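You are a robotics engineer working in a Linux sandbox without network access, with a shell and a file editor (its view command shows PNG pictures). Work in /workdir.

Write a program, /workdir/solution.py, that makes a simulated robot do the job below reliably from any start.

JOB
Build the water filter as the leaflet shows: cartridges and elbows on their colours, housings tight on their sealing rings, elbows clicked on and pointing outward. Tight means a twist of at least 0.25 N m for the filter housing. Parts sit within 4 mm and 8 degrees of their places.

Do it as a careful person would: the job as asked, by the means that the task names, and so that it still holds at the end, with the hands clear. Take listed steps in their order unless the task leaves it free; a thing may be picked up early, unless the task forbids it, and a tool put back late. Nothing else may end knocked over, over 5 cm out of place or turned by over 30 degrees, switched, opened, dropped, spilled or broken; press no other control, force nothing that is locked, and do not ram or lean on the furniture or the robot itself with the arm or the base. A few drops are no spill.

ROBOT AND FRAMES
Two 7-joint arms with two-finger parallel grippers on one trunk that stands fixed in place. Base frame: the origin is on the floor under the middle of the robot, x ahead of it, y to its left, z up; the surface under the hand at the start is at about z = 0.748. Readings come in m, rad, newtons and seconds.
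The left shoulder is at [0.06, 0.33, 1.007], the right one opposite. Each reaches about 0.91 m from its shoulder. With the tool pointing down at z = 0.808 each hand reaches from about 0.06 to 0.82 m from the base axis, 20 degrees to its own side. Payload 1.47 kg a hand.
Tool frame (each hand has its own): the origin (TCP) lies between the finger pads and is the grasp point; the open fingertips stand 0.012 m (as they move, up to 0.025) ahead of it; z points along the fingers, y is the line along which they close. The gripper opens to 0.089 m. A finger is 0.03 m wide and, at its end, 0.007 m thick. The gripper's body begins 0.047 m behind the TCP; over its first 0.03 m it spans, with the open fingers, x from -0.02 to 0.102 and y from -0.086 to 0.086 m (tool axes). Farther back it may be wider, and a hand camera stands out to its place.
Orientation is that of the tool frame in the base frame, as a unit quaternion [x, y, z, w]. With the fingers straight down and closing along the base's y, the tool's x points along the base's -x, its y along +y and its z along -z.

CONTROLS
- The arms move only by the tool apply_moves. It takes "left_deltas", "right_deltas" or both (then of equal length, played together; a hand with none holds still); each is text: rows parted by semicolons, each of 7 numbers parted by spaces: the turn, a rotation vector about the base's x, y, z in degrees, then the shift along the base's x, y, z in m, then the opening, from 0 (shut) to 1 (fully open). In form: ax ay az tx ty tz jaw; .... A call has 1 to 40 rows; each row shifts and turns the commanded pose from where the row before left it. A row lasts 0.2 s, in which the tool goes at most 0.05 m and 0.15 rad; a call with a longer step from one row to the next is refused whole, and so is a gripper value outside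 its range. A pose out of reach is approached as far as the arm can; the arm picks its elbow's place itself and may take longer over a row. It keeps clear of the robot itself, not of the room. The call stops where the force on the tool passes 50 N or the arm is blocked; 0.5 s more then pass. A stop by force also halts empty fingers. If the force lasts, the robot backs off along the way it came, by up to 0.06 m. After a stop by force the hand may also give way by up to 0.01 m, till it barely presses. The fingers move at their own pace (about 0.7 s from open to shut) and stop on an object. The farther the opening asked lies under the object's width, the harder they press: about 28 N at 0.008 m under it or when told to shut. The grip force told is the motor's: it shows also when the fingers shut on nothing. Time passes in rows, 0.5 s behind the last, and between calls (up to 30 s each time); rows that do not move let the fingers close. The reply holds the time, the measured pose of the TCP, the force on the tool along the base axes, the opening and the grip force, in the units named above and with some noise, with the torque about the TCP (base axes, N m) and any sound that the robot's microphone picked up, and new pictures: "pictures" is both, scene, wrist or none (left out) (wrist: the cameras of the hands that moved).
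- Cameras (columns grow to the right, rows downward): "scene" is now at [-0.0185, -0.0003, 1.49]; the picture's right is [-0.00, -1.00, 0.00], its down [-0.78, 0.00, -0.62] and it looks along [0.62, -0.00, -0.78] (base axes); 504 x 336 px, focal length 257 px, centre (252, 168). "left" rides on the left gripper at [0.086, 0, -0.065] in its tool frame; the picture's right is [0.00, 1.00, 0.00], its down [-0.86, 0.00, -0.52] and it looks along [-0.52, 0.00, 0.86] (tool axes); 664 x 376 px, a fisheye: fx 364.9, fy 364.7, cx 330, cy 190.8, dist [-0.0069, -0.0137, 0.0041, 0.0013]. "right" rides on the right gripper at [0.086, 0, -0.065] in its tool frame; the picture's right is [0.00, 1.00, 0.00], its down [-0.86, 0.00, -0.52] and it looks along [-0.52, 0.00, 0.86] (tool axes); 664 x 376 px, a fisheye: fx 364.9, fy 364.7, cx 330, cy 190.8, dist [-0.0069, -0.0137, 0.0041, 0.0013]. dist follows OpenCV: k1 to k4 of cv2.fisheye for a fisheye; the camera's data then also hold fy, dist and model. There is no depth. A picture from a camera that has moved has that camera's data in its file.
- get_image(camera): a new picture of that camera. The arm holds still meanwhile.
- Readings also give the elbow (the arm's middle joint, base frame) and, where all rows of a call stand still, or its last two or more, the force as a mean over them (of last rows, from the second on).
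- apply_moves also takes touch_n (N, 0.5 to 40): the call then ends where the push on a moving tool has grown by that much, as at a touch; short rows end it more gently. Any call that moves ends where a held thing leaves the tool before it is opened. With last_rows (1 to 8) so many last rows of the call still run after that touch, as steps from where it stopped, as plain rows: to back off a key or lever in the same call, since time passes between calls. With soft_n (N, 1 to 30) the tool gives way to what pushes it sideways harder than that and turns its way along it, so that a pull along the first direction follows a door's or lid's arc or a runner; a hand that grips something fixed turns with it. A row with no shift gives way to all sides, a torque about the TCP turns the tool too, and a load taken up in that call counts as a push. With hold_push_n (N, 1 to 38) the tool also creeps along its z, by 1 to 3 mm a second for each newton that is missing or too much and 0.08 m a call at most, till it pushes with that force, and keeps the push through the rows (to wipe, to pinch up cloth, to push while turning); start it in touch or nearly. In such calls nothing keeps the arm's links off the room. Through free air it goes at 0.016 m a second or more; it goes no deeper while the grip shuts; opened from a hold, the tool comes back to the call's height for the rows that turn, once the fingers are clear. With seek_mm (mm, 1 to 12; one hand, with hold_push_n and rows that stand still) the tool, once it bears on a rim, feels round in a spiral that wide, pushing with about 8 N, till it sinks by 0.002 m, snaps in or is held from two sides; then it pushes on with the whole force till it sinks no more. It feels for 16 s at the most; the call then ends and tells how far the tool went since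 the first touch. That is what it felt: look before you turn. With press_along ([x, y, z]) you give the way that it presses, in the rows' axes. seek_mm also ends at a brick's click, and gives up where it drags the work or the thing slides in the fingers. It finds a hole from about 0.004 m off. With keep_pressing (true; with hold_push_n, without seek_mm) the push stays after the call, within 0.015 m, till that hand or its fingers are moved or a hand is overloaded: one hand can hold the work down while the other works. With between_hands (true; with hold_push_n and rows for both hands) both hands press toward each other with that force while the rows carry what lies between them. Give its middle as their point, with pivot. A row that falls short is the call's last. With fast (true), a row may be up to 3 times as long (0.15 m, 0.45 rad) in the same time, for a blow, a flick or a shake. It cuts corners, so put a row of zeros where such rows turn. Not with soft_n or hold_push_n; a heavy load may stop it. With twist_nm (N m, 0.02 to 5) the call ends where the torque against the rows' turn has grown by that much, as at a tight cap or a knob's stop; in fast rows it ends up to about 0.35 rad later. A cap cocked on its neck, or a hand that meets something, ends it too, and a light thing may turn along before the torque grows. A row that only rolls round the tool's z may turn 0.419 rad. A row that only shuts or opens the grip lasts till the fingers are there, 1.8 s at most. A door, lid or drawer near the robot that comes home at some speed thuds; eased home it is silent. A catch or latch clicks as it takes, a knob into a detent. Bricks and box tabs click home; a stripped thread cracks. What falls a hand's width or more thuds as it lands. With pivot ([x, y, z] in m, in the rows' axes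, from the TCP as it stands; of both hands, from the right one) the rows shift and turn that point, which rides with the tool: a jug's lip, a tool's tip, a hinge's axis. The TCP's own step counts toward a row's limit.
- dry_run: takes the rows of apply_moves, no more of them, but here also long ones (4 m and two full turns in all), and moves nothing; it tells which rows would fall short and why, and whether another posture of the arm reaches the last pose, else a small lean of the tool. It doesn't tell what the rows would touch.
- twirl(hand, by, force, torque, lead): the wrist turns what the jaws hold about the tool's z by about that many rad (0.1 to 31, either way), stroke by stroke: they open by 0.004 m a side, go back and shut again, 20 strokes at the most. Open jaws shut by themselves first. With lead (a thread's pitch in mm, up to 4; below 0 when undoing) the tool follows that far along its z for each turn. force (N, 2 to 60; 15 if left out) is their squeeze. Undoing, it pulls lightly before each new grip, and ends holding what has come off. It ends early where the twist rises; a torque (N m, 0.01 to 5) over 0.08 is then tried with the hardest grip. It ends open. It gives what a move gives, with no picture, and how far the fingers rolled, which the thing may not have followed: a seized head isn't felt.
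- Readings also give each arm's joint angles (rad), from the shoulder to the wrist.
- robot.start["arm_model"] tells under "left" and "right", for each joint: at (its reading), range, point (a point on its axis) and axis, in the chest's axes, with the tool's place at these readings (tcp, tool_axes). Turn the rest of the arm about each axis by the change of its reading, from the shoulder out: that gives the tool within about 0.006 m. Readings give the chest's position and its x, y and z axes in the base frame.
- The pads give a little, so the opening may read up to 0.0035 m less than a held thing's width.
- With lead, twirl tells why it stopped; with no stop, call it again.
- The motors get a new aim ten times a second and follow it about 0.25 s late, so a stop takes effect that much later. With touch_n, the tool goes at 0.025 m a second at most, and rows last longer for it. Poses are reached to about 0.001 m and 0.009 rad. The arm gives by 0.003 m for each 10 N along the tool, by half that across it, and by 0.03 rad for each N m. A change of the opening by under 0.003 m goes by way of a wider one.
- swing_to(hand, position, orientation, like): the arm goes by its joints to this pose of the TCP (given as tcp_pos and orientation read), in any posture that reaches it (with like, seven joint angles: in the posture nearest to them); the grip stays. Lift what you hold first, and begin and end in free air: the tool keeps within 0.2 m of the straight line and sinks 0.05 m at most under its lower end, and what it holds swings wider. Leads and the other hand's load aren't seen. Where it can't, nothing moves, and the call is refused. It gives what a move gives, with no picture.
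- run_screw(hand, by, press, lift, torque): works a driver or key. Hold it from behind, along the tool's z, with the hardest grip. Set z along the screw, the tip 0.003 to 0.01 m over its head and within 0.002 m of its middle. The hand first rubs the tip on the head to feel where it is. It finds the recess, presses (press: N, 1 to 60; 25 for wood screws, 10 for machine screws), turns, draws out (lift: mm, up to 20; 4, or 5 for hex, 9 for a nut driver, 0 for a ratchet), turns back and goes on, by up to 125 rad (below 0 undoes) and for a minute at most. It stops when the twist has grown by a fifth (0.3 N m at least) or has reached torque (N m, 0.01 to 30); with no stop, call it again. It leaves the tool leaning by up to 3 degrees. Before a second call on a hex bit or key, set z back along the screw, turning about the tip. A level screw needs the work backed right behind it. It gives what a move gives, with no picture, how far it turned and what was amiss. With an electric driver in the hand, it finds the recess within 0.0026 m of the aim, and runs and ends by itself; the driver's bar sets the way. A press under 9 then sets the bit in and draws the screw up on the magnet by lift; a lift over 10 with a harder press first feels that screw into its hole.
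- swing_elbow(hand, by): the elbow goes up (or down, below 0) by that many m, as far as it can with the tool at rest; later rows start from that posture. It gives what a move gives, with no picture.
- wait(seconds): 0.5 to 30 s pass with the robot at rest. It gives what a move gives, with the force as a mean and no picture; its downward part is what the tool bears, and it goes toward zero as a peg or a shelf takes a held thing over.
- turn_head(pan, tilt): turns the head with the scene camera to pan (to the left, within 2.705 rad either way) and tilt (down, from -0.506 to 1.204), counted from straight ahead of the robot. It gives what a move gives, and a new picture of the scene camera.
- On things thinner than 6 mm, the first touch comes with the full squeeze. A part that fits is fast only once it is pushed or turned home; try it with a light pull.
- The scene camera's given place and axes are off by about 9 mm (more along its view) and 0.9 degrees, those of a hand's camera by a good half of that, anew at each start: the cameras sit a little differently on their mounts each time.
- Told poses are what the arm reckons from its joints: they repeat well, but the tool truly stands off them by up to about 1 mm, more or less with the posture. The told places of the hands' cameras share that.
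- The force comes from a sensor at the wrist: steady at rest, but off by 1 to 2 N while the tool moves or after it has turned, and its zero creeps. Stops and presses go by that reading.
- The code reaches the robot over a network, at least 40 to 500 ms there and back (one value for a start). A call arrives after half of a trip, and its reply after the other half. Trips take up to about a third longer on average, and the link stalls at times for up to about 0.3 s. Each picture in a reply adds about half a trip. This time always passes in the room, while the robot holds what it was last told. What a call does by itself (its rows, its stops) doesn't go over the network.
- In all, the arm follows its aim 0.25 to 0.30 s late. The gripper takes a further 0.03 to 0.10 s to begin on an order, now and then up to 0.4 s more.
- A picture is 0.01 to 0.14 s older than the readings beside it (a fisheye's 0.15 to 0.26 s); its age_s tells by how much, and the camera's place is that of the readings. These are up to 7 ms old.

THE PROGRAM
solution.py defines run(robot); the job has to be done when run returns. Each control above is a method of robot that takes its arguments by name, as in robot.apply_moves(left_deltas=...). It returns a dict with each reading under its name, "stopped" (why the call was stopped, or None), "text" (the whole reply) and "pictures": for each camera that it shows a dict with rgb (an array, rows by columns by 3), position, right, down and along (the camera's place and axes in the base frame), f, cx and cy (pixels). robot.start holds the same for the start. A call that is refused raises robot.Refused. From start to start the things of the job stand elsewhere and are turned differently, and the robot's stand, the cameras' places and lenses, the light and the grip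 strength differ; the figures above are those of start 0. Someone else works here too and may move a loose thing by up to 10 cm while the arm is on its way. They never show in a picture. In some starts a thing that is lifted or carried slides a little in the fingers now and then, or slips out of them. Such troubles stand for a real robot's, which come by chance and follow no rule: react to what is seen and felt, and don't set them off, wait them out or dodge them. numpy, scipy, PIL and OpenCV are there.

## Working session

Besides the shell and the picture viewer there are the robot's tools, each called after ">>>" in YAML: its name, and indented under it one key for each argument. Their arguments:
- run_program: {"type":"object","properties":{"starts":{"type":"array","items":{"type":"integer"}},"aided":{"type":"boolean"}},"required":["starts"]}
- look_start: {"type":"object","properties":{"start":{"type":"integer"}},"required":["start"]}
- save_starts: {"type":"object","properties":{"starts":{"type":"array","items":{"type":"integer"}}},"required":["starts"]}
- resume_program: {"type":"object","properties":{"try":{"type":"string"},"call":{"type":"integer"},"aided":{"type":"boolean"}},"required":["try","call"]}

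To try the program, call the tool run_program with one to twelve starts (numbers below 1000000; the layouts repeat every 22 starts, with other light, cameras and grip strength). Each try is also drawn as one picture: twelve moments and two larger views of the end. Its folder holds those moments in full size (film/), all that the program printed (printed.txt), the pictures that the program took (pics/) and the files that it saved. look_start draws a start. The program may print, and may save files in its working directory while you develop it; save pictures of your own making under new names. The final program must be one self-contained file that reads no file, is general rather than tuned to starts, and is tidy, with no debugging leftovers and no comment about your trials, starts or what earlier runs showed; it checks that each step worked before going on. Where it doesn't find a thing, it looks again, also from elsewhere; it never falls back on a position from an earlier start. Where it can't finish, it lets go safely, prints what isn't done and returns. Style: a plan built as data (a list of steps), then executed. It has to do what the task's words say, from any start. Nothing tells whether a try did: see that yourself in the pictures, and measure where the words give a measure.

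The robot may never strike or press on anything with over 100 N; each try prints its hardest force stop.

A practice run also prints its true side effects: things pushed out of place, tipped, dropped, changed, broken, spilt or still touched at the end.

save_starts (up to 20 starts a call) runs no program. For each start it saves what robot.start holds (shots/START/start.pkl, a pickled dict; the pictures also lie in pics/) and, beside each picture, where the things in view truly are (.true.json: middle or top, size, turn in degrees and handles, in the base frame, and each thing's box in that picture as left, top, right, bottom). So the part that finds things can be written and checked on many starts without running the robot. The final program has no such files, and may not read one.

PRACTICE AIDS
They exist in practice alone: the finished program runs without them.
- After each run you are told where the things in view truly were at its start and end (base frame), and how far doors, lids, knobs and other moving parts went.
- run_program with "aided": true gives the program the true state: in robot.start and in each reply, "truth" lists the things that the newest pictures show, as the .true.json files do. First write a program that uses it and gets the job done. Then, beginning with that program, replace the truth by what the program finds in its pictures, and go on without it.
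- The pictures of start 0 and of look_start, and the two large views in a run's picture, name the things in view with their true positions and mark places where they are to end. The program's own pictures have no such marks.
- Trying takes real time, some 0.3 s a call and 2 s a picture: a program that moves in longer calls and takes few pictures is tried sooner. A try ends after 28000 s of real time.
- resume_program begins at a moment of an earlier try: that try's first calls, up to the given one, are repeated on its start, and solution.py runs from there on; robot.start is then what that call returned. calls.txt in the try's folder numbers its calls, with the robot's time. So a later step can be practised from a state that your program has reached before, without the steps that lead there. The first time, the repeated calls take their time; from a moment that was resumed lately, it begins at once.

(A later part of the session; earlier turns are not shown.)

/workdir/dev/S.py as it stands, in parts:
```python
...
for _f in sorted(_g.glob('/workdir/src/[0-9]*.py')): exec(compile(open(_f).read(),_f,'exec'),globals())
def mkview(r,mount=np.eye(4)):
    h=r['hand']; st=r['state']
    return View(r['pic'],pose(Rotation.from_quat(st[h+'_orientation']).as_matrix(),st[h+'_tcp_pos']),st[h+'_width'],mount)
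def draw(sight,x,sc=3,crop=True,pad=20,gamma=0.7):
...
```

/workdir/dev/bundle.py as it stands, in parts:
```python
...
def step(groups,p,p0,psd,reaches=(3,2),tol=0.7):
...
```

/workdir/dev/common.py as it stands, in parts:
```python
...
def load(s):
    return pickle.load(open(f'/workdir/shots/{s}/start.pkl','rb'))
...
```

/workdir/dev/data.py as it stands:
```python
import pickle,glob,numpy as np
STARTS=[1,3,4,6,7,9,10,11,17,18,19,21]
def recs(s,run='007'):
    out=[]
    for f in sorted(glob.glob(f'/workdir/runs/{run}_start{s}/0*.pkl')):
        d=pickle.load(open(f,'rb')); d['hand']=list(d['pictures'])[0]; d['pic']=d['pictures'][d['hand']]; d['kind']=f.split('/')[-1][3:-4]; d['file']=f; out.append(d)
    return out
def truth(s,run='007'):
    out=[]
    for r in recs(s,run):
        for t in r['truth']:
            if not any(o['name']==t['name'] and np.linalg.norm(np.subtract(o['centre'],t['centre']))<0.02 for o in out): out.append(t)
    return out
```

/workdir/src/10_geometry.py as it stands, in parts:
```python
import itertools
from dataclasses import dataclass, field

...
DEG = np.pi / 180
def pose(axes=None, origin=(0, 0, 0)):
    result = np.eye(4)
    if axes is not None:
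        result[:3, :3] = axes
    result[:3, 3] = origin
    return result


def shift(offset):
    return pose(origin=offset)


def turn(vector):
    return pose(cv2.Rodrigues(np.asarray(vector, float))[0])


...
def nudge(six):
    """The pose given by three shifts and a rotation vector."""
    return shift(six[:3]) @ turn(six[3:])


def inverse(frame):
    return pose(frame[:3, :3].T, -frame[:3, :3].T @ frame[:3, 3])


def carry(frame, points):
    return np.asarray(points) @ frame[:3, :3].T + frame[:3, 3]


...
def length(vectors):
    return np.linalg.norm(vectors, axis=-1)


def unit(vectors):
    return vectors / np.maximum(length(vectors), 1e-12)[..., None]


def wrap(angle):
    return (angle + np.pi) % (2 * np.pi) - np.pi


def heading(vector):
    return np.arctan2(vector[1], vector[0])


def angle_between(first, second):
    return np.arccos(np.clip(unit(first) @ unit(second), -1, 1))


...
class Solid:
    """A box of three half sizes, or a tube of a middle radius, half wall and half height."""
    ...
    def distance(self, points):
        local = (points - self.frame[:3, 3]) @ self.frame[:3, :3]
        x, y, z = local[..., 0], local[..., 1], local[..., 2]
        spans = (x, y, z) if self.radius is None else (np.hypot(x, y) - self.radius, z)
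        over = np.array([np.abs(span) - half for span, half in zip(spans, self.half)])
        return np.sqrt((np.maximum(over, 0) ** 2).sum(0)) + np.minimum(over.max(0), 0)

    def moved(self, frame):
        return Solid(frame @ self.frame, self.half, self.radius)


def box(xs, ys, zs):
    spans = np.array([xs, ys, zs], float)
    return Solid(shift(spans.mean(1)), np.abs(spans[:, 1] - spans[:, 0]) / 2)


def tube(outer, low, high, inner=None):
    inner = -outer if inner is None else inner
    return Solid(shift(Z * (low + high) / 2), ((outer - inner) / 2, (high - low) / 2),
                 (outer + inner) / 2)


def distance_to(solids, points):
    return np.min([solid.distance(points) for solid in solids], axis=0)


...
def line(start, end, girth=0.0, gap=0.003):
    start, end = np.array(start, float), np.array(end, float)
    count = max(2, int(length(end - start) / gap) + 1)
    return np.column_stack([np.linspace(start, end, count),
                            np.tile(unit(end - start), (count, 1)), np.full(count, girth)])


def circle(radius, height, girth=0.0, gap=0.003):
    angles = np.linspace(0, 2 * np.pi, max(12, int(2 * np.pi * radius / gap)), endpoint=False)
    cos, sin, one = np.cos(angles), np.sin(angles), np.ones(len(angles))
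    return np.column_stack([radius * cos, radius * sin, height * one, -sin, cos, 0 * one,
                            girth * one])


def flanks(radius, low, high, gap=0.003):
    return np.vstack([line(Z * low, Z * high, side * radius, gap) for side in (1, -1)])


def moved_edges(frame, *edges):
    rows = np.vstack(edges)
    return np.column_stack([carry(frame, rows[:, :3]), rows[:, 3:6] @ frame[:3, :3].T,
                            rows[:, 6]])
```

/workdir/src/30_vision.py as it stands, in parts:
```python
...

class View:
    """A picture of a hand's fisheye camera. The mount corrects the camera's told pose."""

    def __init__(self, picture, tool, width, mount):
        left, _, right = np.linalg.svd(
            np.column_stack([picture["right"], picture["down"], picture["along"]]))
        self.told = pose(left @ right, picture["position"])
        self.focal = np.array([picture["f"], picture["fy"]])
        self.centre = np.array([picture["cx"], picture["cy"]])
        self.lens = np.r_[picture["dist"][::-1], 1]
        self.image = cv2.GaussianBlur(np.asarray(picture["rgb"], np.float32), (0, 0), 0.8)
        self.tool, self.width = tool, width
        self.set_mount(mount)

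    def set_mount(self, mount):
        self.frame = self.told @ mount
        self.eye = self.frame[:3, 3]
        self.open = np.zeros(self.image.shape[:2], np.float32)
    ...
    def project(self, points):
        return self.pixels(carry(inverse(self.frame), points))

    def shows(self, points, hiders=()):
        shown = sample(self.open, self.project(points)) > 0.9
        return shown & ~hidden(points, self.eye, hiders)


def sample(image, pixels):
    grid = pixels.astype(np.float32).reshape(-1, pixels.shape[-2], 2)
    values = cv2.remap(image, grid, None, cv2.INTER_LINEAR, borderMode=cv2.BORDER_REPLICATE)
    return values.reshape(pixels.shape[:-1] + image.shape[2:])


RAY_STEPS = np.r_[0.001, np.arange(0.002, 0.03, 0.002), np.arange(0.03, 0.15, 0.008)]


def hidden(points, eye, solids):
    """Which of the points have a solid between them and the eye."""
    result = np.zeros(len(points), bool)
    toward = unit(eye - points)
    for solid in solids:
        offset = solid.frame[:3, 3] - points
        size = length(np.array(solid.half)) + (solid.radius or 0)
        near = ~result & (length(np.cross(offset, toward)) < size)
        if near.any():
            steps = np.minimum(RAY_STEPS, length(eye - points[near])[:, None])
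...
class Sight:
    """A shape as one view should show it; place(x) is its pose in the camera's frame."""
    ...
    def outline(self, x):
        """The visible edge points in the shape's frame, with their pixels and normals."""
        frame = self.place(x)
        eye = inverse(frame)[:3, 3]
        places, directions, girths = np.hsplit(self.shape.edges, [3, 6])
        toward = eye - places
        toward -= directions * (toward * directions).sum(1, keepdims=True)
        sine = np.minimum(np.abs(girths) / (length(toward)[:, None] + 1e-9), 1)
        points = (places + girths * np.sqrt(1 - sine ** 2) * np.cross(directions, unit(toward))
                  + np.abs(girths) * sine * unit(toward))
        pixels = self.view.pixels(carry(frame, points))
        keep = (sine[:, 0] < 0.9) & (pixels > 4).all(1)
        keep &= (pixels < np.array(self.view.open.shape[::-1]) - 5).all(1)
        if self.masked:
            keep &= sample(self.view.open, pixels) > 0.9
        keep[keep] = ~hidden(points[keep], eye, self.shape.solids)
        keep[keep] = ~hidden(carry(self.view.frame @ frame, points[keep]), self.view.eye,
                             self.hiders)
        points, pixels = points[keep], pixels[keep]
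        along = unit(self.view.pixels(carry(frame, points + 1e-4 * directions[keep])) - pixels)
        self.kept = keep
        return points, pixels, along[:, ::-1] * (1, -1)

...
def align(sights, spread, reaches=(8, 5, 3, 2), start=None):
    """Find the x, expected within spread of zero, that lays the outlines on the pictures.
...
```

View /workdir/dev/a.png

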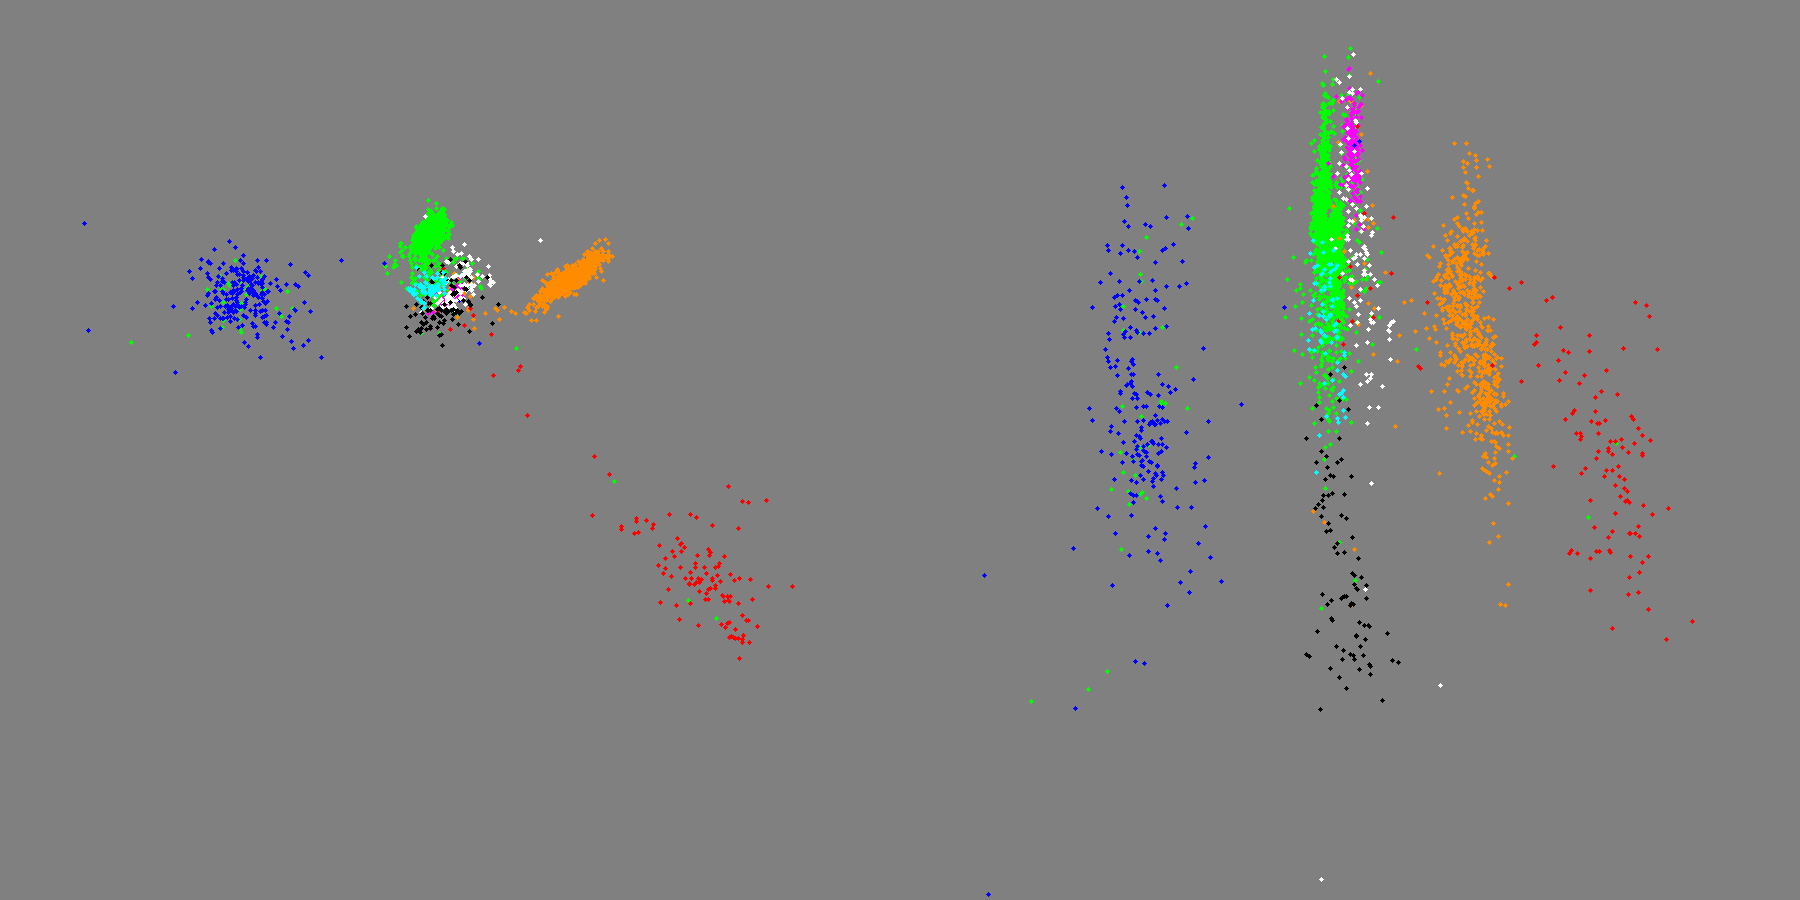

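```bash
cd /workdir && cat > src/20_shapes.py <<'EOF'


# ---------------------------------------------------------------------------
# The things of the job: their outlines, bodies and colours
# ---------------------------------------------------------------------------

@dataclass
class Shape:
    edges: np.ndarray
    solids: list


def fingertip(width):
    """How far the fingertips stand ahead of the TCP: the fingers swing on links."""
    return np.sqrt(0.055 ** 2 - (width / 2 - 0.009) ** 2) - 0.030


def finger_solids(width):
    pad, tip = width / 2, fingertip(width)
    pieces = [(0.016, 0, 0.007, 0.018, 0), (0.016, 0, 0.0115, 0.042, 0.016),
              (0.018, 0.003, 0.021, 0.056, 0.038), (0.018, 0.012, 0.036, 0.07, 0.048)]
    return [box((-half, half), (side * (pad + inner), side * (pad + outer)),
                (tip - back, tip - front))
            for side in (1, -1) for half, inner, outer, back, front in pieces]


def finger_outline(width):
    corner = np.array([0, width / 2, fingertip(width)])
    spans = np.array([[(-11, 0.55, -1.7), (11, 0.55, -1.7)], [(-14.25, 0, -6), (-14.25, 0, -32)],
                      [(15, 2.5, -2.6), (15, 6, -2.6)], [(16, 6.95, -4), (16, 6.95, -14)],
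                      [(9.65, 12.7, -19), (9.65, 12.7, -34)]]) / 1000
    return Shape(np.vstack([line(*((corner + span) * (1, side, 1)), gap=gap / 1000)
                            for span, gap in zip(spans, (1, 1, 0.3, 1, 1))
                            for side in (1, -1)]), [])


@dataclass
class Kind:
    """A kind of thing. A part's frame has its origin at the lower end and z along its axis."""
    name: str
    shape: Shape
    core: np.ndarray     # points that show the thing's colour from any side
    rests: list          # the ways it can rest: a pose on a floor at z = 0 and the turns to try
    radius: float = 0
    height: float = 0
    round: bool = True


def turns(step, start=0, end=360):
    return np.arange(start, end, step) * DEG


def lying(radius, roll=0):
    return shift(Z * radius) @ turn(Y * np.pi / 2) @ turn(Z * roll)


def upside_down(height):
    return shift(Z * height) @ turn(Y * np.pi)


def rectangle(half_x, half_y, gap=0.003, girth=0.0):
    corners = np.array([(1, 1, 0), (1, -1, 0), (-1, -1, 0), (-1, 1, 0)]) * (half_x, half_y, 0)
    sides = zip(corners, np.roll(corners, -1, axis=0))
    return np.vstack([line(start + 0.004 * unit(end - start), end - 0.004 * unit(end - start),
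                           -girth, gap) for start, end in sides])


# The base's frame lies in the middle of its top face, with x from the red end to the blue one.
NECKS = {"white": shift((-0.088, 0.0119, 0)), "black": shift((0, 0.0119, 0)),
         "blue": shift((0.088, 0.0119, 0))}
SPIGOTS = {"red": shift((-0.148, -0.0181, 0)) @ turn(Z * np.pi),
           "blue": shift((0.148, -0.0181, 0))}
BASE_HEIGHT, BOARD_HEIGHT, RAIL_HEIGHT = 0.036, 0.012, 0.008


def make_base():
    edges = [moved_edges(shift(-Z * 0.002), rectangle(0.1622, 0.0525, 0.008, 0.002))]
    solids = [box((-0.163, 0.163), (-0.053, 0.053), (-BASE_HEIGHT, 0))]
    for colour, neck in NECKS.items():
        edges.append(moved_edges(neck, circle(0.0203, 0.0175), circle(0.0059, 0.0236)))
        solids += [tube(0.0245, 0, 0.017, 0.021).moved(neck), tube(0.0055, 0, 0.023).moved(neck)]
        if colour != "white":
            edges.append(moved_edges(neck @ shift((0, -0.051, 0.0015)), rectangle(0.0368, 0.0075)))
    for spigot in SPIGOTS.values():
        edges.append(moved_edges(spigot, circle(0.011, 0.002)))
        solids.append(tube(0.0055, 0, 0.016).moved(spigot))
    core = np.array([(x, y, 0) for x in (-0.13, -0.044, 0.044, 0.13) for y in (-0.015, 0.04)])
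    return Kind("base", Shape(np.vstack(edges), solids), core, [(shift(Z * BASE_HEIGHT), turns(4))])


def make_leaflet():
    half, foot, height = 0.21, 0.0965, 0.265
    edges = [line((-foot, -half, 0), (-foot, half, 0), gap=0.008)]
    edges += [line((-foot, y, 0), (0, y, height), gap=0.008) for y in (half, -half)]
    sheet = box((0.001, 0.008), (-half, half), (0, np.hypot(foot, height)))
    front = shift(-X * foot) @ turn(Y * np.arctan2(foot, height))
    solids = [sheet.moved(front), sheet.moved(turn(Z * np.pi) @ front),
              box((-0.075, 0.075), (0.002 - half, half - 0.002), (0, 0.05))]
    core = np.array([(-0.85 * foot, y, 0.15 * height) for y in np.linspace(-0.2, 0.2, 21)])
    return Kind("leaflet", Shape(np.vstack(edges), solids), core, [(pose(), turns(2, -24, 25))])


def make_elbow():
    spout = shift(Z * 0.025) @ turn(Y * np.pi / 2)
    edges = [flanks(0.01, 0.002, 0.03, 0.002), circle(0.0097, 0.0005, gap=0.002),
             circle(0.0085, 0.033, gap=0.002),
             moved_edges(spout, flanks(0.0075, 0.009, 0.013, 0.001),
                         circle(0.007, 0.0145, gap=0.002), circle(0.007, 0.017, gap=0.002))]
    solids = [tube(0.0098, 0, 0.031), tube(0.0085, 0, 0.033), tube(0.007, 0, 0.017).moved(spout)]
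    core = np.array([(0, 0, 0.006), (0, 0, 0.016), (0, 0, 0.026), (0.008, 0, 0.025)])
    rests = [(rest, turns(20)) for rest in (pose(), lying(0.01, 83 * DEG), lying(0.01, -83 * DEG))]
    return Kind("elbow", Shape(np.vstack(edges), solids), core, rests, 0.01, 0.033, round=False)


def make_ring():
    edges = [circle(0.0272, 0.00225, side * 0.00225) for side in (1, -1)]
    return Kind("ring", Shape(np.vstack(edges), [tube(0.0287, 0.0008, 0.0037, 0.0257)]),
                circle(0.0272, 0.00225, gap=0.008)[:, :3],
                [(shift(Z * RAIL_HEIGHT), [0]), (pose(), [0])], 0.0295, 0.0045)


def make_cartridge():
    edges = [flanks(0.0178, 0.004, 0.076)]
    edges += [circle(radius, z) for radius in (0.0177, 0.007) for z in (0.0005, 0.0795)]
    return Kind("cartridge", Shape(np.vstack(edges), [tube(0.0176, 0.0005, 0.0795)]),
                np.outer(np.linspace(0.012, 0.068, 5), Z),
                [(pose(), [0]), (lying(0.018), turns(10, end=180))], 0.018, 0.08)


def make_housing():
    edges = [circle(radius, z) for radius in (0.029, 0.025) for z in (0, 0.014)]
    edges += [flanks(0.029, 0.002, 0.012), flanks(0.028, 0.02, 0.068, 0.005),
              flanks(0.0295, 0.074, 0.09), circle(0.029, 0.072), circle(0.025, 0.099)]
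    solids = [tube(0.029, 0, 0.014, 0.025), tube(0.029, 0.072, 0.093), tube(0.025, 0.09, 0.099)]
    core = np.vstack([circle(0.012, 0.085)[::3, :3], Z * 0.085])
    return Kind("housing", Shape(np.vstack(edges), solids), core,
                [(pose(), [0]), (lying(0.0295), turns(10))], 0.0295, 0.099)


BOARD = Shape(rectangle(0.33, 0.15, 0.008),
              [box((-0.329, 0.329), (-0.149, 0.149), (-BOARD_HEIGHT, 0))])
BASE, LEAFLET = make_base(), make_leaflet()
ELBOW, RING, CARTRIDGE, HOUSING = make_elbow(), make_ring(), make_cartridge(), make_housing()
EOF
python - <<'EOF'
import re
s=open('/workdir/src/30_vision.py').read()
s=s.replace('''class View:
    """A picture of a hand's fisheye camera. The mount corrects the camera's told pose."""

    def __init__(self, picture, tool, width, mount):
''','''# Bounds on log(red / blue), on log(green / the other two) and on log(brightness / white).
COLOURS = {"white": ((-0.1, 0.22), (-0.06, 0.065), (-1.25, 9)),
           "black": ((-0.3, 0.22), (-0.12, 0.1), (-9, -1.15)),
           "blue": ((-9, -0.5), (-9, 9), (-9, 9)),
           "red": ((0.45, 9), (-9, -0.18), (-9, 9)),
           "green": ((-0.35, 0.1), (0.06, 9), (-1.4, 9))}
COLOUR_BLUR = (0.12, 0.04, 0.5)
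SLANTS = 8


@dataclass
class Camera:
    """What is learnt about a hand's camera: how it sits on its mount and how it shows white."""
    mount: np.ndarray = field(default_factory=pose)
    white: np.ndarray = field(default_factory=lambda: np.full(3, 170.0))


class View:
    """A picture of a hand's fisheye camera."""

    def __init__(self, picture, tool, width, camera):
''')
s=s.replace('''        self.set_mount(mount)

    def set_mount(self, mount):
        self.frame = self.told @ mount
''','''        self.set_camera(camera)

    def set_camera(self, camera):
        self.frame, self.white = self.told @ camera.mount, camera.white
''')
s=s.replace('''        return shown & ~hidden(points, self.eye, hiders)
''','''        return shown & ~hidden(points, self.eye, hiders)

    def likeness(self, colour, pixels):
        """From 0 to 1, how well the picture has that colour at the pixels."""
        red, green, blue = np.moveaxis(np.log(sample(self.image, pixels) / self.white + 0.02), -1, 0)
        traits = (red - blue, green - (red + blue) / 2, (red + green + blue) / 3)
        return np.prod([np.clip(np.minimum(trait - low, high - trait) / blur + 0.5, 0, 1)
                        for trait, (low, high), blur in zip(traits, COLOURS[colour], COLOUR_BLUR)],
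                       axis=0)

    @functools.cached_property
    def edges_near(self):
        """For each slant of an edge, a map from 0 to 1 of whether one lies near a pixel."""
        right, down = (cv2.Sobel(self.image, -1, dx, 1 - dx, scale=1 / 8) for dx in (1, 0))
        slopes = [length(right * np.cos(angle) + down * np.sin(angle)).astype(np.float32)
                  for angle in np.arange(SLANTS) * np.pi / SLANTS]
        scale = np.sqrt(self.image.mean(2) + 20)
        maps = [np.clip((slope - slopes[k - SLANTS // 2]) / scale / 0.4 - 0.25, 0, 1) * self.open
                for k, slope in enumerate(slopes)]
        return np.array([cv2.GaussianBlur(cv2.dilate(m, np.ones((4, 4))), (0, 0), 1.5) for m in maps])
''')
s=s.replace('''        self.kept = keep
''','''        self.kept = keep  # DEV
''')
open('/workdir/src/30_vision.py','w').write(s)
s=open('/workdir/src/10_geometry.py').read()
s=s.replace('import itertools\n','import functools\nimport itertools\n')
open('/workdir/src/10_geometry.py','w').write(s)
s=open('/workdir/dev/S.py').read()
s=s.replace("def mkview(r,mount=np.eye(4)):","def mkview(r,mount=np.eye(4),white=np.full(3,170.)):").replace("'_width'],mount)","'_width'],Camera(mount,white))")
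open('/workdir/dev/S.py','w').write(s)
EOF
cat > src/40_search.py <<'EOF'


# ---------------------------------------------------------------------------
# Finding things in the pictures
# ---------------------------------------------------------------------------

CELL = 0.004


def grid(xs, ys, step=CELL):
    x, y = np.meshgrid(np.arange(xs[0], xs[1] + 1e-9, step), np.arange(ys[0], ys[1] + 1e-9, step),
                       indexing="ij")
    return np.stack([x, y, 0 * x], axis=-1)


def colour_share(colour, views, points, hiders=()):
    """How well the views that show the points agree that they have the colour."""
    total, count = 0, 1e-6
    for view in views:
        pixels = view.project(points)
        shown = view.shows(points, hiders) if hiders else sample(view.open, pixels) > 0.9
        total, count = total + shown * view.likeness(colour, pixels), count + shown
    return total / count


def blobs(strength, core, count):
    """The cells of a map where a thing with these core points, turned any way, may be."""
    radii = length(core[:, :2] - core[:, :2].mean(0)) / CELL
    size = int(radii.max()) + 3
    distances = np.hypot(*np.mgrid[-size:size + 1, -size:size + 1])
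    bands = [np.exp(-(distances - radius) ** 2 / 2) for radius in radii]
    response = cv2.filter2D(strength, -1, np.mean([band / band.sum() for band in bands], axis=0),
                            borderType=cv2.BORDER_CONSTANT)
    response -= 0.9 * cv2.GaussianBlur(response, (0, 0), size + 5)
    peaks = (response == ndimage.maximum_filter(response, size + 3)) & (response > 0.04)
    return [tuple(cell) for cell in np.argwhere(peaks)[np.argsort(-response[peaks])[:count]]]


def best_shift(shape, frame, views, shifts, hiders):
    """The pose among the shifted ones whose outline has the most edges near, and their share."""
    total, count = np.zeros(len(shifts)), 15
    for view in views:
        seen = inverse(view.frame) @ frame
        points, _, normals = Sight(view, shape, lambda _: seen, hiders).outline(None)
        every = len(shape.edges) // 70 + 1
        slants = np.round(heading(normals[::every].T) / np.pi * SLANTS).astype(int) % SLANTS
        pixels = view.project(carry(frame, points[::every]) + shifts[:, None]).round().astype(int)
        pixels = np.clip(pixels, 0, np.array(view.open.shape[::-1]) - 1)
        total += view.edges_near[slants, pixels[..., 1], pixels[..., 0]].sum(1)
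        count += len(slants)
    return total.max() / count, shift(shifts[total.argmax()]) @ frame


def refine(shape, frame, views, spread, hiders=(), reaches=(6, 4, 3, 2)):
    """Fit a pose to the views; spread is its doubt along and about the room's axes."""
    middle = shift(carry(frame, shape.edges[:, :3].mean(0)))

    def placed(x):
        return middle @ nudge(x) @ inverse(middle) @ frame

    x, score = align([Sight(view, shape, lambda x, view=view: inverse(view.frame) @ placed(x), hiders)
                      for view in views], spread, reaches)
    return score, placed(x)


RESTING = (0.01, 0.01, 0.001, 0.015, 0.015, 0.3)


def rate(kind, colour, frame, views, hiders, spread=RESTING):
    """Refine a pose, and rate it from 0 to 1 by outline and colour."""
    score, frame = refine(kind.shape, frame, views, spread, hiders)
    share = colour_share(colour, views, carry(frame, kind.core), hiders)
    return score * min(1, 0.2 + np.quantile(share, 0.5) * 1.2), frame


def search(kind, colour, views, floor, hiders=(), count=6):
    """Rated poses, best first, of a thing resting somewhere on a grid of floor points."""
    reach = 0.012 + 0.3 * length(kind.core - kind.core.mean(0)).max()
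    shifts = grid((-reach, reach), (-reach, reach)).reshape(-1, 3)
    guesses = []
    for rest, angles in kind.rests:
        core = carry(rest, kind.core)
        centre = core.mean(0)
        points = floor + Z * centre[2]
        strength = colour_share(colour, views, points)
        if hiders:
            strength *= distance_to(hiders, points) > 0.001
        for cell in blobs(strength, core, count):
            near = nearest_views(views, points[cell], hiders)
            frames = [shift(floor[cell]) @ turn(Z * angle) @ shift(centre * (-1, -1, 0)) @ rest
                      for angle in angles]
            tried = [best_shift(kind.shape, frame, near[:2], shifts, hiders) for frame in frames]
            guesses += [(*guess, near) for guess in best_first(tried)[:2] if near]
    return best_first(rate(kind, colour, frame, near, hiders)
                      for _, frame, near in best_first(guesses)[:2 * count])


def nearest_views(views, point, hiders, count=3):
    showing = [view for view in views if view.shows(point[None], hiders)[0]]
    return sorted(showing, key=lambda view: length(view.eye - point))[:count]


def best_first(rated):
    return sorted(rated, key=lambda item: -item[0])
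EOF
cat > dev/ctx.py <<'EOF'
from S import *
from data import *
import time
np.set_printoptions(suppress=True,linewidth=200,precision=3)
_,XS=pickle.load(open('/workdir/dev/fitbase.pkl','rb'))
def ctx(s):
    T=truth(s); t=[t for t in T if 'base' in t['name']][0]; x=XS[s]; B=shift([*t['centre'][:2],0.796])@turn(Z*t['yaw']*DEG)@nudge([x[12],x[13],0,0,0,x[14]])
    V=[]
    for k,h in enumerate(('left','right')):
        R=[r for r in recs(s) if r['hand']==h]; m=nudge(x[6*k:6*k+6]); vs=[mkview(r,m) for r in R]
        wp=carry(B,BASE.core); W=np.median(np.vstack([sample(v.image,v.project(wp))[v.shows(wp)] for v in vs]),0)
        for r,v in zip(R,vs): v.set_camera(Camera(m,W)); v.kind=r['kind']; v.hand=h
        V+=vs
    return T,B,V
def nearest(T,name,c):
    return min([t for t in T if all(w in t['name'] for w in name)],key=lambda t:length(np.array(t['centre'])-c))
EOF
cat > dev/t_search.py <<'EOF'
from ctx import *
import sys
from multiprocessing import Pool
cv2.setNumThreads(1)
def one(s):
    T,B,V=ctx(s); sv=[v for v in V if v.kind=='s']; t0=time.time(); out=[]; log=[]
    G=grid((.25,1.05),(-.65,.7))
    green=colour_share('green',sv,G+Z*.76)>0.5
    lab,n=ndimage.label(ndimage.binary_opening(green,iterations=2)); big=lab==np.argmax(np.bincount(lab.ravel())[1:])+1
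    (cx,cy),(a,b),ang=cv2.minAreaRect(G[big][:,:2].astype(np.float32))
    sc,BD=refine(BOARD,shift((cx,cy,.76))@turn(Z*(ang+90*(a<b))*DEG),sv,(.01,.01,1e-4,1e-4,1e-4,.05),reaches=(12,8,4,2))
    log.append(f'board {sc:.2f} {a:.3f} {b:.3f} {(BD[:3,3]-nearest(T,["board"],BD[:3,3])["centre"])*1000}')
    H=[x.moved(B) for x in BASE.shape.solids]
    r=search(LEAFLET,'white',sv,G+Z*.748,H,3); L=r[0][1]; t=nearest(T,['leaf'],L[:3,3])
    log.append(f'leaf {[round(float(a),2) for a,_ in r]} {(L[:3,3]-t["centre"])*1000} {heading(L[:3,0])/DEG-t["yaw"]:.1f} {time.time()-t0:.1f}')
    H+=[x.moved(L) for x in LEAFLET.shape.solids]
    F=G+Z*.748; F[BOARD.solids[0].moved(BD).distance(F+Z*.005)<0]+=Z*.012
    for kind,col,n in [(HOUSING,'white',3),(CARTRIDGE,'white',1),(CARTRIDGE,'black',1),(CARTRIDGE,'blue',1),(ELBOW,'red',1),(ELBOW,'blue',1),(RING,'black',3)]:
        t0=time.time(); r=search(kind,col,sv,F,H,4+2*n); got=[]; rest=[]
        for sc,fr in r:
            c=carry(fr,Z*kind.height/2)
            if any(length(c-g)<kind.height/2+kind.radius for g in got): 
                continue
            got.append(c)
            if len(got)>n: rest.append(round(float(sc),2)); continue
            t=nearest(T,[kind.name]+([col] if n==1 else []),c); e=(c+(0.0035*fr[:3,0] if kind is ELBOW else 0)-t['centre'])*1000; tl=angle_between(fr[:3,2],Z)/DEG
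            log.append(f'{"BAD" if length(e)>5 or abs(tl-t["tilt"])>10 else "   "} {col} {kind.name} {sc:.2f} {e.round(1)} {tl:.0f}/{t["tilt"]} '+(f'{wrap(heading(fr[:3,0])-t["yaw"]*DEG)/DEG:.0f}' if kind is ELBOW else ''))
            out.append((kind.name,col,fr)); H+=[x.moved(fr) for x in kind.shape.solids]
        log[-1]+=f' next {rest[:2]} t {time.time()-t0:.1f}'
    return s,log,out
if __name__=='__main__':
    O={}
    for s,log,out in Pool(2).imap(one,[int(a) for a in sys.argv[1:]] or STARTS):
        print(s); print('\n'.join(log)); O[s]=out
    if len(sys.argv)==1: pickle.dump(O,open('found.pkl','wb'))
EOF
cd dev && export OMP_NUM_THREADS=1 OPENBLAS_NUM_THREADS=1 && time python t_search.py 1 3 17 21
```

```text
1
board 0.84 0.656 0.296 [0.216 1.474 1.829]
leaf [0.84, 0.76, 0.21, 0.13, 0.02, 0.02] [   0.548    0.394 -142.429] 90.0 2.3
    white housing 0.58 [-0.5  1.5  2.3] 89/90 
BAD white housing 0.42 [-52.5 428.6   2.3] 88/90 
BAD white housing 0.37 [ 35.  440.2   0. ] 93/90  next [0.26, 0.14] t 3.1
    white cartridge 0.71 [0.8 0.6 0.8] 90/90  next [0.48, 0.37] t 1.0
    black cartridge 0.82 [-0.   1.3  0.5] 0/0  next [0.2, 0.18] t 1.0
    blue cartridge 0.89 [ 0.6  1.7 -0.1] 0/0  next [0.33, 0.06] t 0.9
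    red elbow 0.54 [ 1.5  0.3 -0.6] 90/90 -176 next [0.36, 0.08] t 1.5
    blue elbow 0.54 [1.4 1.1 0.9] 1/0 -3 next [0.16, 0.13] t 1.6
BAD black ring 0.12 [-228.4 -634.9  -19.7] 0/0 
BAD black ring 0.09 [ 273.5 -213.8  -10.9] 0/0 
BAD black ring 0.08 [ 139.  -347.3  -18.3] 0/0  next [0.07, 0.07] t 0.9
3
board 0.83 0.299 0.660 [ 0.797 -1.016  1.708]
leaf [0.79, 0.79, 0.05, 0.03, 0.01, 0.01] [   2.909   -0.447 -138.004] 90.3 2.7
    white housing 0.75 [ 0.6 -0.8  1.1] 0/0 
    white housing 0.71 [ 0.3 -0.6  0.8] 0/0 
    white housing 0.62 [ 0.1 -1.   0.9] 90/90  next [0.48, 0.36] t 3.4
    white cartridge 0.83 [ 0.6 -0.2  1.7] 90/90  next [0.5, 0.49] t 0.8
    black cartridge 0.90 [ 0.3 -0.7  0.4] 0/0  next [0.28, 0.21] t 1.2
    blue cartridge 0.92 [ 0.1 -1.3  0.7] 0/0  next [0.22, 0.07] t 0.8
    red elbow 0.70 [ 0.2 -0.5  1.1] 1/0 -179 next [0.12] t 1.4
    blue elbow 0.62 [ 1.9 -0.9  1.1] 90/90 2 next [0.13, 0.12] t 2.4
    black ring 0.93 [ 0.8 -0.9  1.2] 0/0 
    black ring 0.93 [-0.1 -1.1  1.2] 0/0 
    black ring 0.92 [ 0.5 -0.7  0.7] 0/0  next [0.18, 0.05] t 1.0
17
board 0.71 0.296 0.656 [-1.569  0.879  1.79 ]
leaf [0.95, 0.69, 0.03, 0.03, 0.01, 0.01] [  -3.125    0.67  -143.87 ] 89.7 1.6
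    white housing 0.70 [-1.5  0.9  1.3] 1/0 
    white housing 0.63 [-3.2  1.1  1.9] 91/90 
BAD white housing 0.47 [-47.8 177.3   2.1] 90/90  next [0.46, 0.46] t 3.2
BAD white cartridge 0.58 [-330.2   29.   -34.3] 91/0  next [0.37, 0.27] t 1.2
    black cartridge 0.86 [-1.7  1.   0.8] 0/0  next [0.26, 0.17] t 1.1
    blue cartridge 0.89 [-1.8  0.8  0.7] 0/0  next [0.21, 0.18] t 0.9
    red elbow 0.60 [-3.   1.1  1.3] 1/0 -176 next [0.1, 0.09] t 1.6
    blue elbow 0.60 [-2.2  1.7  0.2] 0/0 6 next [0.17, 0.08] t 3.2
    black ring 0.93 [-1.8  0.8  1. ] 0/0 
    black ring 0.90 [-1.8  0.9  1.2] 0/0 
    black ring 0.90 [-1.8  0.7  0.8] 0/0  next [0.11, 0.06] t 1.5
21
board 0.69 0.656 0.296 [-1.619  0.341  1.752]
leaf [0.44, 0.34, 0.33, 0.28, 0.09, 0.03] [  29.708   -7.215 -133.435] 90.5 1.5
    white housing 0.70 [-2.5  0.3  1.4] 0/0 
    white housing 0.68 [-2.6  0.5  1.9] 1/0 
    white housing 0.65 [-2.2  0.4  1.1] 1/0  next [0.34, 0.29] t 2.9
BAD white cartridge 0.43 [215.8  16.9 -34. ] 90/0  next [0.3, 0.25] t 1.0
    black cartridge 0.64 [-1.2  0.1  0.2] 91/90  next [0.34, 0.31] t 1.0
    blue cartridge 0.69 [-0.8  0.6 -0.5] 1/0  next [0.09, 0.07] t 0.9
    red elbow 0.64 [-1.9 -0.1  0.8] 0/0 -174 next [0.18, 0.13] t 1.7
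    blue elbow 0.63 [-2.  -0.   2.1] 0/0 2 next [0.12, 0.06] t 2.5
BAD black ring 0.24 [368.8 532.1 -19.9] 0/0 
BAD black ring 0.20 [405.4 524.4 -12.1] 0/0 
BAD black ring 0.18 [ 185.1 -587.2  -19.3] 0/0  next [0.16, 0.15] t 1.1
real	0m27.628s
user	0m52.397s
sys	0m1.066s
```

```bash
cd /workdir && python - <<'EOF'
s=open('/workdir/src/30_vision.py').read()
s=s.replace('''        red, green, blue = np.moveaxis(''','''        if colour == "dark line":
            grey = np.log(self.image.mean(2) + 4)
            dip = cv2.morphologyEx(grey, cv2.MORPH_BLACKHAT, np.ones((21, 21)))
            return np.clip(sample(dip, pixels) / 0.3 - 0.7, 0, 1)
        red, green, blue = np.moveaxis(''')
s=s.replace('''"green": ((-0.35, 0.1), (0.06, 9), (-1.4, 9))}''','''"green": ((-0.35, 0.1), (0.06, 9), (-1.4, 9)),
           "wood": ((0.25, 0.9), (-0.08, 0.15), (-9, 9))}''')
open('/workdir/src/30_vision.py','w').write(s)
s=open('/workdir/src/40_search.py').read()
s=s.replace('''def best_shift(shape, frame, views, shifts, hiders):
    """The pose among the shifted ones whose outline has the most edges near, and their share."""
    total, count = np.zeros(len(shifts)), 15
''','''def best_shift(kind, colour, frame, views, shifts, hiders):
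    """The rating and pose of the shift that has the right colour and the most edges near."""
    share = colour_share(colour, views, carry(frame, kind.core) + shifts[:, None]).mean(1)
    likely = share >= 0.7 * share.max()
    shape, shifts = kind.shape, shifts[likely]
    total, count = np.zeros(len(shifts)), 15
''')
s=s.replace('''    return total.max() / count, shift''','''    total *= np.sqrt(share[likely])
    return total.max() / count, shift''')
s=s.replace("tried = [best_shift(kind.shape, frame, near[:2], shifts, hiders) for frame in frames]","tried = [best_shift(kind, colour, frame, near[:2], shifts, hiders)\n                     for frame in frames if near]").replace("best_first(tried)[:2] if near]","best_first(tried)[:2]]")
s=s.replace("reach = 0.012 + 0.3 * length(kind.core - kind.core.mean(0)).max()","reach = 0.01 + 0.3 * length(kind.shape.edges[:, :3] - kind.core.mean(0)).max()")
s=s.replace('''def blobs(''','''def patch(colour, views, points):
    """The corners of the rectangle round the largest patch of a colour on a level grid."""
    labels, _ = ndimage.label(ndimage.binary_opening(colour_share(colour, views, points) > 0.5,
                                                     iterations=2))
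    if not labels.any():
        return None
    largest = points[labels == np.bincount(labels[labels > 0]).argmax()]
    corners = cv2.boxPoints(cv2.minAreaRect(largest[:, :2].astype(np.float32)))
    return np.column_stack([corners, largest[:4, 2]])


def slab(corners, thickness):
    """The solid under a level rectangle; its x lies along the longer side."""
    short, long = sorted(np.diff(corners[:3], axis=0), key=length)
    frame = shift(corners.mean(0) - Z * thickness / 2) @ turn(Z * heading(long))
    return Solid(frame, np.array([length(long), length(short), thickness]) / 2)


def blobs(''')
s=s.replace('''        strength = colour_share(colour, views, points)
''','''        strength = colour_share(colour, views, points) ** 2 * (floor[..., 2] > 0)
''')
open('/workdir/src/40_search.py','w').write(s)
s=open('/workdir/dev/t_search.py').read()
s=s.replace("    F=G+Z*.748; ","    TB=slab(patch('wood',sv,G+Z*.748),.04); log.append(f'table {TB.frame[:3,3]} {TB.half}')\n    F=G+Z*.748; F[TB.distance(F-Z*.01)>0,2]=0; ")
open('/workdir/dev/t_search.py','w').write(s)
EOF
cd dev && export OMP_NUM_THREADS=1 OPENBLAS_NUM_THREADS=1 && time python t_search.py > o.txt; grep -E "^[0-9]|BAD|leaf|table" o.txt
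```

```text
1
leaf [0.76, 0.76, 0.27, 0.17, 0.03, 0.03] [   1.934    0.267 -137.967] 89.9 3.1
table [0.644 0.024 0.728] [0.674 0.394 0.02 ]
BAD white housing 0.44 [-52.4 308.2  -0.5] 88/90 
BAD white housing 0.43 [-10.9   1.7   1.4] 95/90  next [0.42, 0.37] t 3.3
BAD black ring 0.12 [-180.6 -641.8  -11.7] 0/0 
BAD black ring 0.09 [-223.4 -614.8  -11.8] 0/0 
BAD black ring 0.08 [ 135.  -314.3  -10.6] 0/0  next [0.07, 0.07] t 0.8
3
leaf [0.79, 0.79, 0.26, 0.17, 0.01, 0.01] [   2.953   -0.396 -137.93 ] 90.3 3.2
table [ 0.65  -0.014  0.728] [0.636 0.4   0.02 ]
4
leaf [0.79, 0.77, 0.13, 0.13, 0.04, 0.03] [   2.453    1.451 -135.196] 89.5 1.9
table [0.65  0.076 0.728] [0.622 0.4   0.02 ]
BAD white cartridge 0.29 [ 533.8 -621.2  -22. ] 90/0  next [0.28, 0.25] t 0.7
6
leaf [0.66, 0.66, 0.32, 0.18, 0.07, 0.05] [   1.015   -1.339 -139.065] 90.3 2.6
table [0.644 0.024 0.728] [0.646 0.394 0.02 ]
BAD white housing 0.45 [574.4 736.7 -19.4] 90/0  next [0.43, 0.43] t 2.7
7
leaf [0.73, 0.7, 0.03, 0.03, 0.02, 0.02] [   0.507    0.046 -138.981] 89.7 3.4
table [ 0.644 -0.038  0.728] [0.612 0.394 0.02 ]
BAD white housing 0.45 [-12.    3.8   1. ] 92/90  next [0.26, 0.23] t 3.2
BAD white cartridge 0.46 [ -90.6 -473.6  -33.2] 91/0  next [0.34, 0.17] t 0.7
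9
leaf [0.86, 0.85, 0.22, 0.16, 0.15, 0.15] [   1.02    -0.871 -142.667] 89.6 2.7
table [0.644 0.04  0.728] [0.658 0.394 0.02 ]
BAD white housing 0.64 [182.5 210.7 -34.7] 100/0  next [0.62, 0.27] t 4.6
BAD white cartridge 0.61 [ 410.6 -600.3  -34.1] 90/0  next [0.39, 0.36] t 0.9
BAD black ring 0.14 [-189.6 -559.1  -19.8] 0/0 
BAD black ring 0.04 [112.7 314.5 -11.7] 0/0  next [] t 0.4
10
leaf [0.9, 0.87, 0.19, 0.17, 0.17, 0.16] [  -1.702    2.282 -143.623] 90.0 3.1
table [0.644 0.07  0.728] [0.628 0.394 0.02 ]
11
leaf [0.88, 0.86, 0.22, 0.13, 0.07, 0.02] [   0.32     0.92  -143.872] 89.9 2.6
table [0.644 0.012 0.728] [0.662 0.394 0.02 ]
BAD white cartridge 0.57 [-204.  -391.9  -33.3] 91/0  next [0.42, 0.35] t 1.2
17
leaf [0.94, 0.68, 0.05, 0.04, 0.01, 0.01] [  -3.116    0.659 -143.886] 89.7 2.8
table [ 0.648 -0.036  0.728] [0.614 0.398 0.02 ]
BAD white housing 0.50 [-47.5 376.2   1.4] 89/90  next [0.46, 0.23] t 3.6
BAD white cartridge 0.58 [-330.1   29.3  -34.3] 91/0  next [0.48, 0.27] t 1.4
18
leaf [0.81, 0.81, 0.19, 0.19, 0.16, 0.13] [   0.699   -0.436 -140.628] 89.8 2.3
table [0.65  0.038 0.728] [0.66 0.4  0.02]
19
leaf [0.8, 0.8, 0.13, 0.11, 0.11, 0.1] [   2.16    -1.096 -136.354] 89.5 3.3
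table [0.65  0.09  0.728] [0.608 0.4   0.02 ]
BAD white housing 0.40 [-0.2 12.7  1.5] 88/90  next [0.33, 0.3] t 4.4
21
leaf [0.7, 0.7, 0.27, 0.16, 0.12, 0.07] [  -1.271   -0.913 -136.522] 90.0 2.3
table [0.644 0.042 0.728] [0.636 0.394 0.02 ]
BAD white cartridge 0.40 [ 209.8 -462.5  -34. ] 90/0  next [0.4, 0.26] t 0.9
BAD black ring 0.20 [367.2 518.6 -11.7] 0/0 
BAD black ring 0.16 [474.2 507.9 -11.7] 0/0 
BAD black ring 0.12 [488.6 383.1 -19.6] 0/0  next [0.06, 0.05] t 1.1
real	1m19.927s
user	2m32.935s
sys	0m1.659s
```

```bash
cd /workdir/dev && export OMP_NUM_THREADS=1 OPENBLAS_NUM_THREADS=1 && sed -i "s/(RING,'black',3)/(RING,'dark line',3)/" t_search.py && cat > fitparts.py <<'EOF'
from bundle import step
from ctx import *
import sys
which=sys.argv[1]
O=pickle.load(open('found.pkl','rb'))
PP=dict(housing=dict(ro0=29,ri0=25,ro1=29,ri1=25,z0=0,z1=14,rf=29,rw=28,rc=29.5,rb=29,zb=72,rt=25,zt=99),
 cartridge=dict(rf=17.8,ro=17.7,ri=7,z=0.5,zi=0.5),
 elbow=dict(rf=10,rb=9.7,zb=0.5,rt=8.5,zt=33,zs=25,rs=7.5,r1=7,x1=14.5,r2=7,x2=17),ring=dict(R=27.2,r=2.25,z=2.25))[which]
names=list(PP); p0=np.array(list(PP.values()))/1000+1e-6; psd=np.full(len(p0),0.0003)
class D:
    def __init__(s,p): s.__dict__.update(zip(names,p))
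def housing(p):
    d=D(p); return Shape(np.vstack([circle(d.ro0,d.z0),circle(d.ri0,d.z0),circle(d.ro1,d.z1),circle(d.ri1,d.z1),flanks(d.rf,.002,.012),flanks(d.rw,.02,.068,.005),flanks(d.rc,.076,.09),circle(d.rb,d.zb),circle(d.rt,d.zt)]),
      [tube(min(d.ro0,d.ro1),d.z0,d.z1,max(d.ri0,d.ri1)),tube(min(d.rc,d.rb),d.zb,.093),tube(d.rt,.09,d.zt)])
def cartridge(p):
    d=D(p); return Shape(np.vstack([flanks(d.rf,.004,.076),circle(d.ro,d.z),circle(d.ro,.08-d.z),circle(d.ri,d.zi),circle(d.ri,.08-d.zi)]),[tube(min(d.ro,d.rf),max(d.z,d.zi),.08-max(d.z,d.zi))])
def elbow(p):
    d=D(p); sp=shift(Z*d.zs)@turn(Y*np.pi/2)
    return Shape(np.vstack([flanks(d.rf,.002,.03,.002),circle(d.rb,d.zb,gap=.002),circle(d.rt,d.zt,gap=.002),moved_edges(sp,flanks(d.rs,.009,.013,.001),circle(d.r1,d.x1,gap=.002),circle(d.r2,d.x2,gap=.002))]),
      [tube(min(d.rb,d.rf),d.zb,.031),tube(d.rt,.01,d.zt),tube(min(d.rs,d.r1,d.r2),0,d.x2).moved(sp)])
def ring(p):
    d=D(p); return Shape(np.vstack([circle(d.R,d.z,d.r),circle(d.R,d.z,-d.r)]),RING.shape.solids)
mk=globals()[which]; G=[]
for s in STARTS:
    T,B,V=ctx(s); H=[x.moved(B) for x in BASE.shape.solids]
    for n,col,fr in O[s]:
        if n!=which: continue
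        K=globals()[n.upper()]; c=carry(fr,Z*K.height/2); t=nearest(T,[n],c)
        if length(c-t['centre'])>0.007: continue
        if t['tilt']<5: fr=shift([*fr[:2,3],.768 if n=='ring' else t['foot_top_z'][0]])@turn(Z*heading(fr[:3,0]))
        else: fr=shift(Z*(t['centre'][2]-c[2]))@fr
        M=shift(c); vs=nearest_views(V,c,H,4); k=len(vs)
        S=[(Sight(v,None,lambda x,v=v,M=M,fr=fr,i=i:shift(np.r_[x[6+2*i:8+2*i],0])@inverse(v.frame)@M@nudge(x[:6])@inverse(M)@fr,H),mk) for i,v in enumerate(vs)]
        a=.002 if t['tilt']<5 else .1
        G.append(dict(sights=S,spread=[.01,.01,.0002,a,a,.3]+[.0002]*(2*k),x=np.zeros(6+2*k)))
p=p0.copy()
for it in range(8):
    p,sc,mn=step(G,p,p0,psd,(4,3) if it<3 else (2,))
print(len(G),sc,mn,{n:round(float(v*1000),2) for n,v in zip(names,p)})
sheet([draw(g['sights'][0][0],g['x'],5 if which=='elbow' else 2 if which=='housing' else 3,pad=6) for g in G[:18]],which+'.png')
EOF
(python fitparts.py housing; python fitparts.py ring) & (python fitparts.py elbow; python fitparts.py cartridge); wait
```

```text
24 0.6959985855437457 0.6127344452537025 {'rf': 9.73, 'rb': 9.21, 'zb': 0.77, 'rt': 7.09, 'zt': 33.67, 'zs': 24.65, 'rs': 6.88, 'r1': 5.95, 'x1': 16.96, 'r2': 5.87, 'x2': 17.03}
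29 0.7341210528289227 0.6662078775568703 {'ro0': 28.89, 'ri0': 25.98, 'ro1': 29.7, 'ri1': 24.88, 'z0': 0.59, 'z1': 14.32, 'rf': 29.43, 'rw': 28.17, 'rc': 29.45, 'rb': 28.8, 'zb': 74.9, 'rt': 25.16, 'zt': 99.57}
30 0.8557041829074898 0.7154793828377816 {'rf': 17.47, 'ro': 17.82, 'ri': 6.45, 'z': 0.51, 'zi': 0.52}
27 0.8618680083533479 0.7443890603866287 {'R': 27.24, 'r': 2.35, 'z': 3.24}
```

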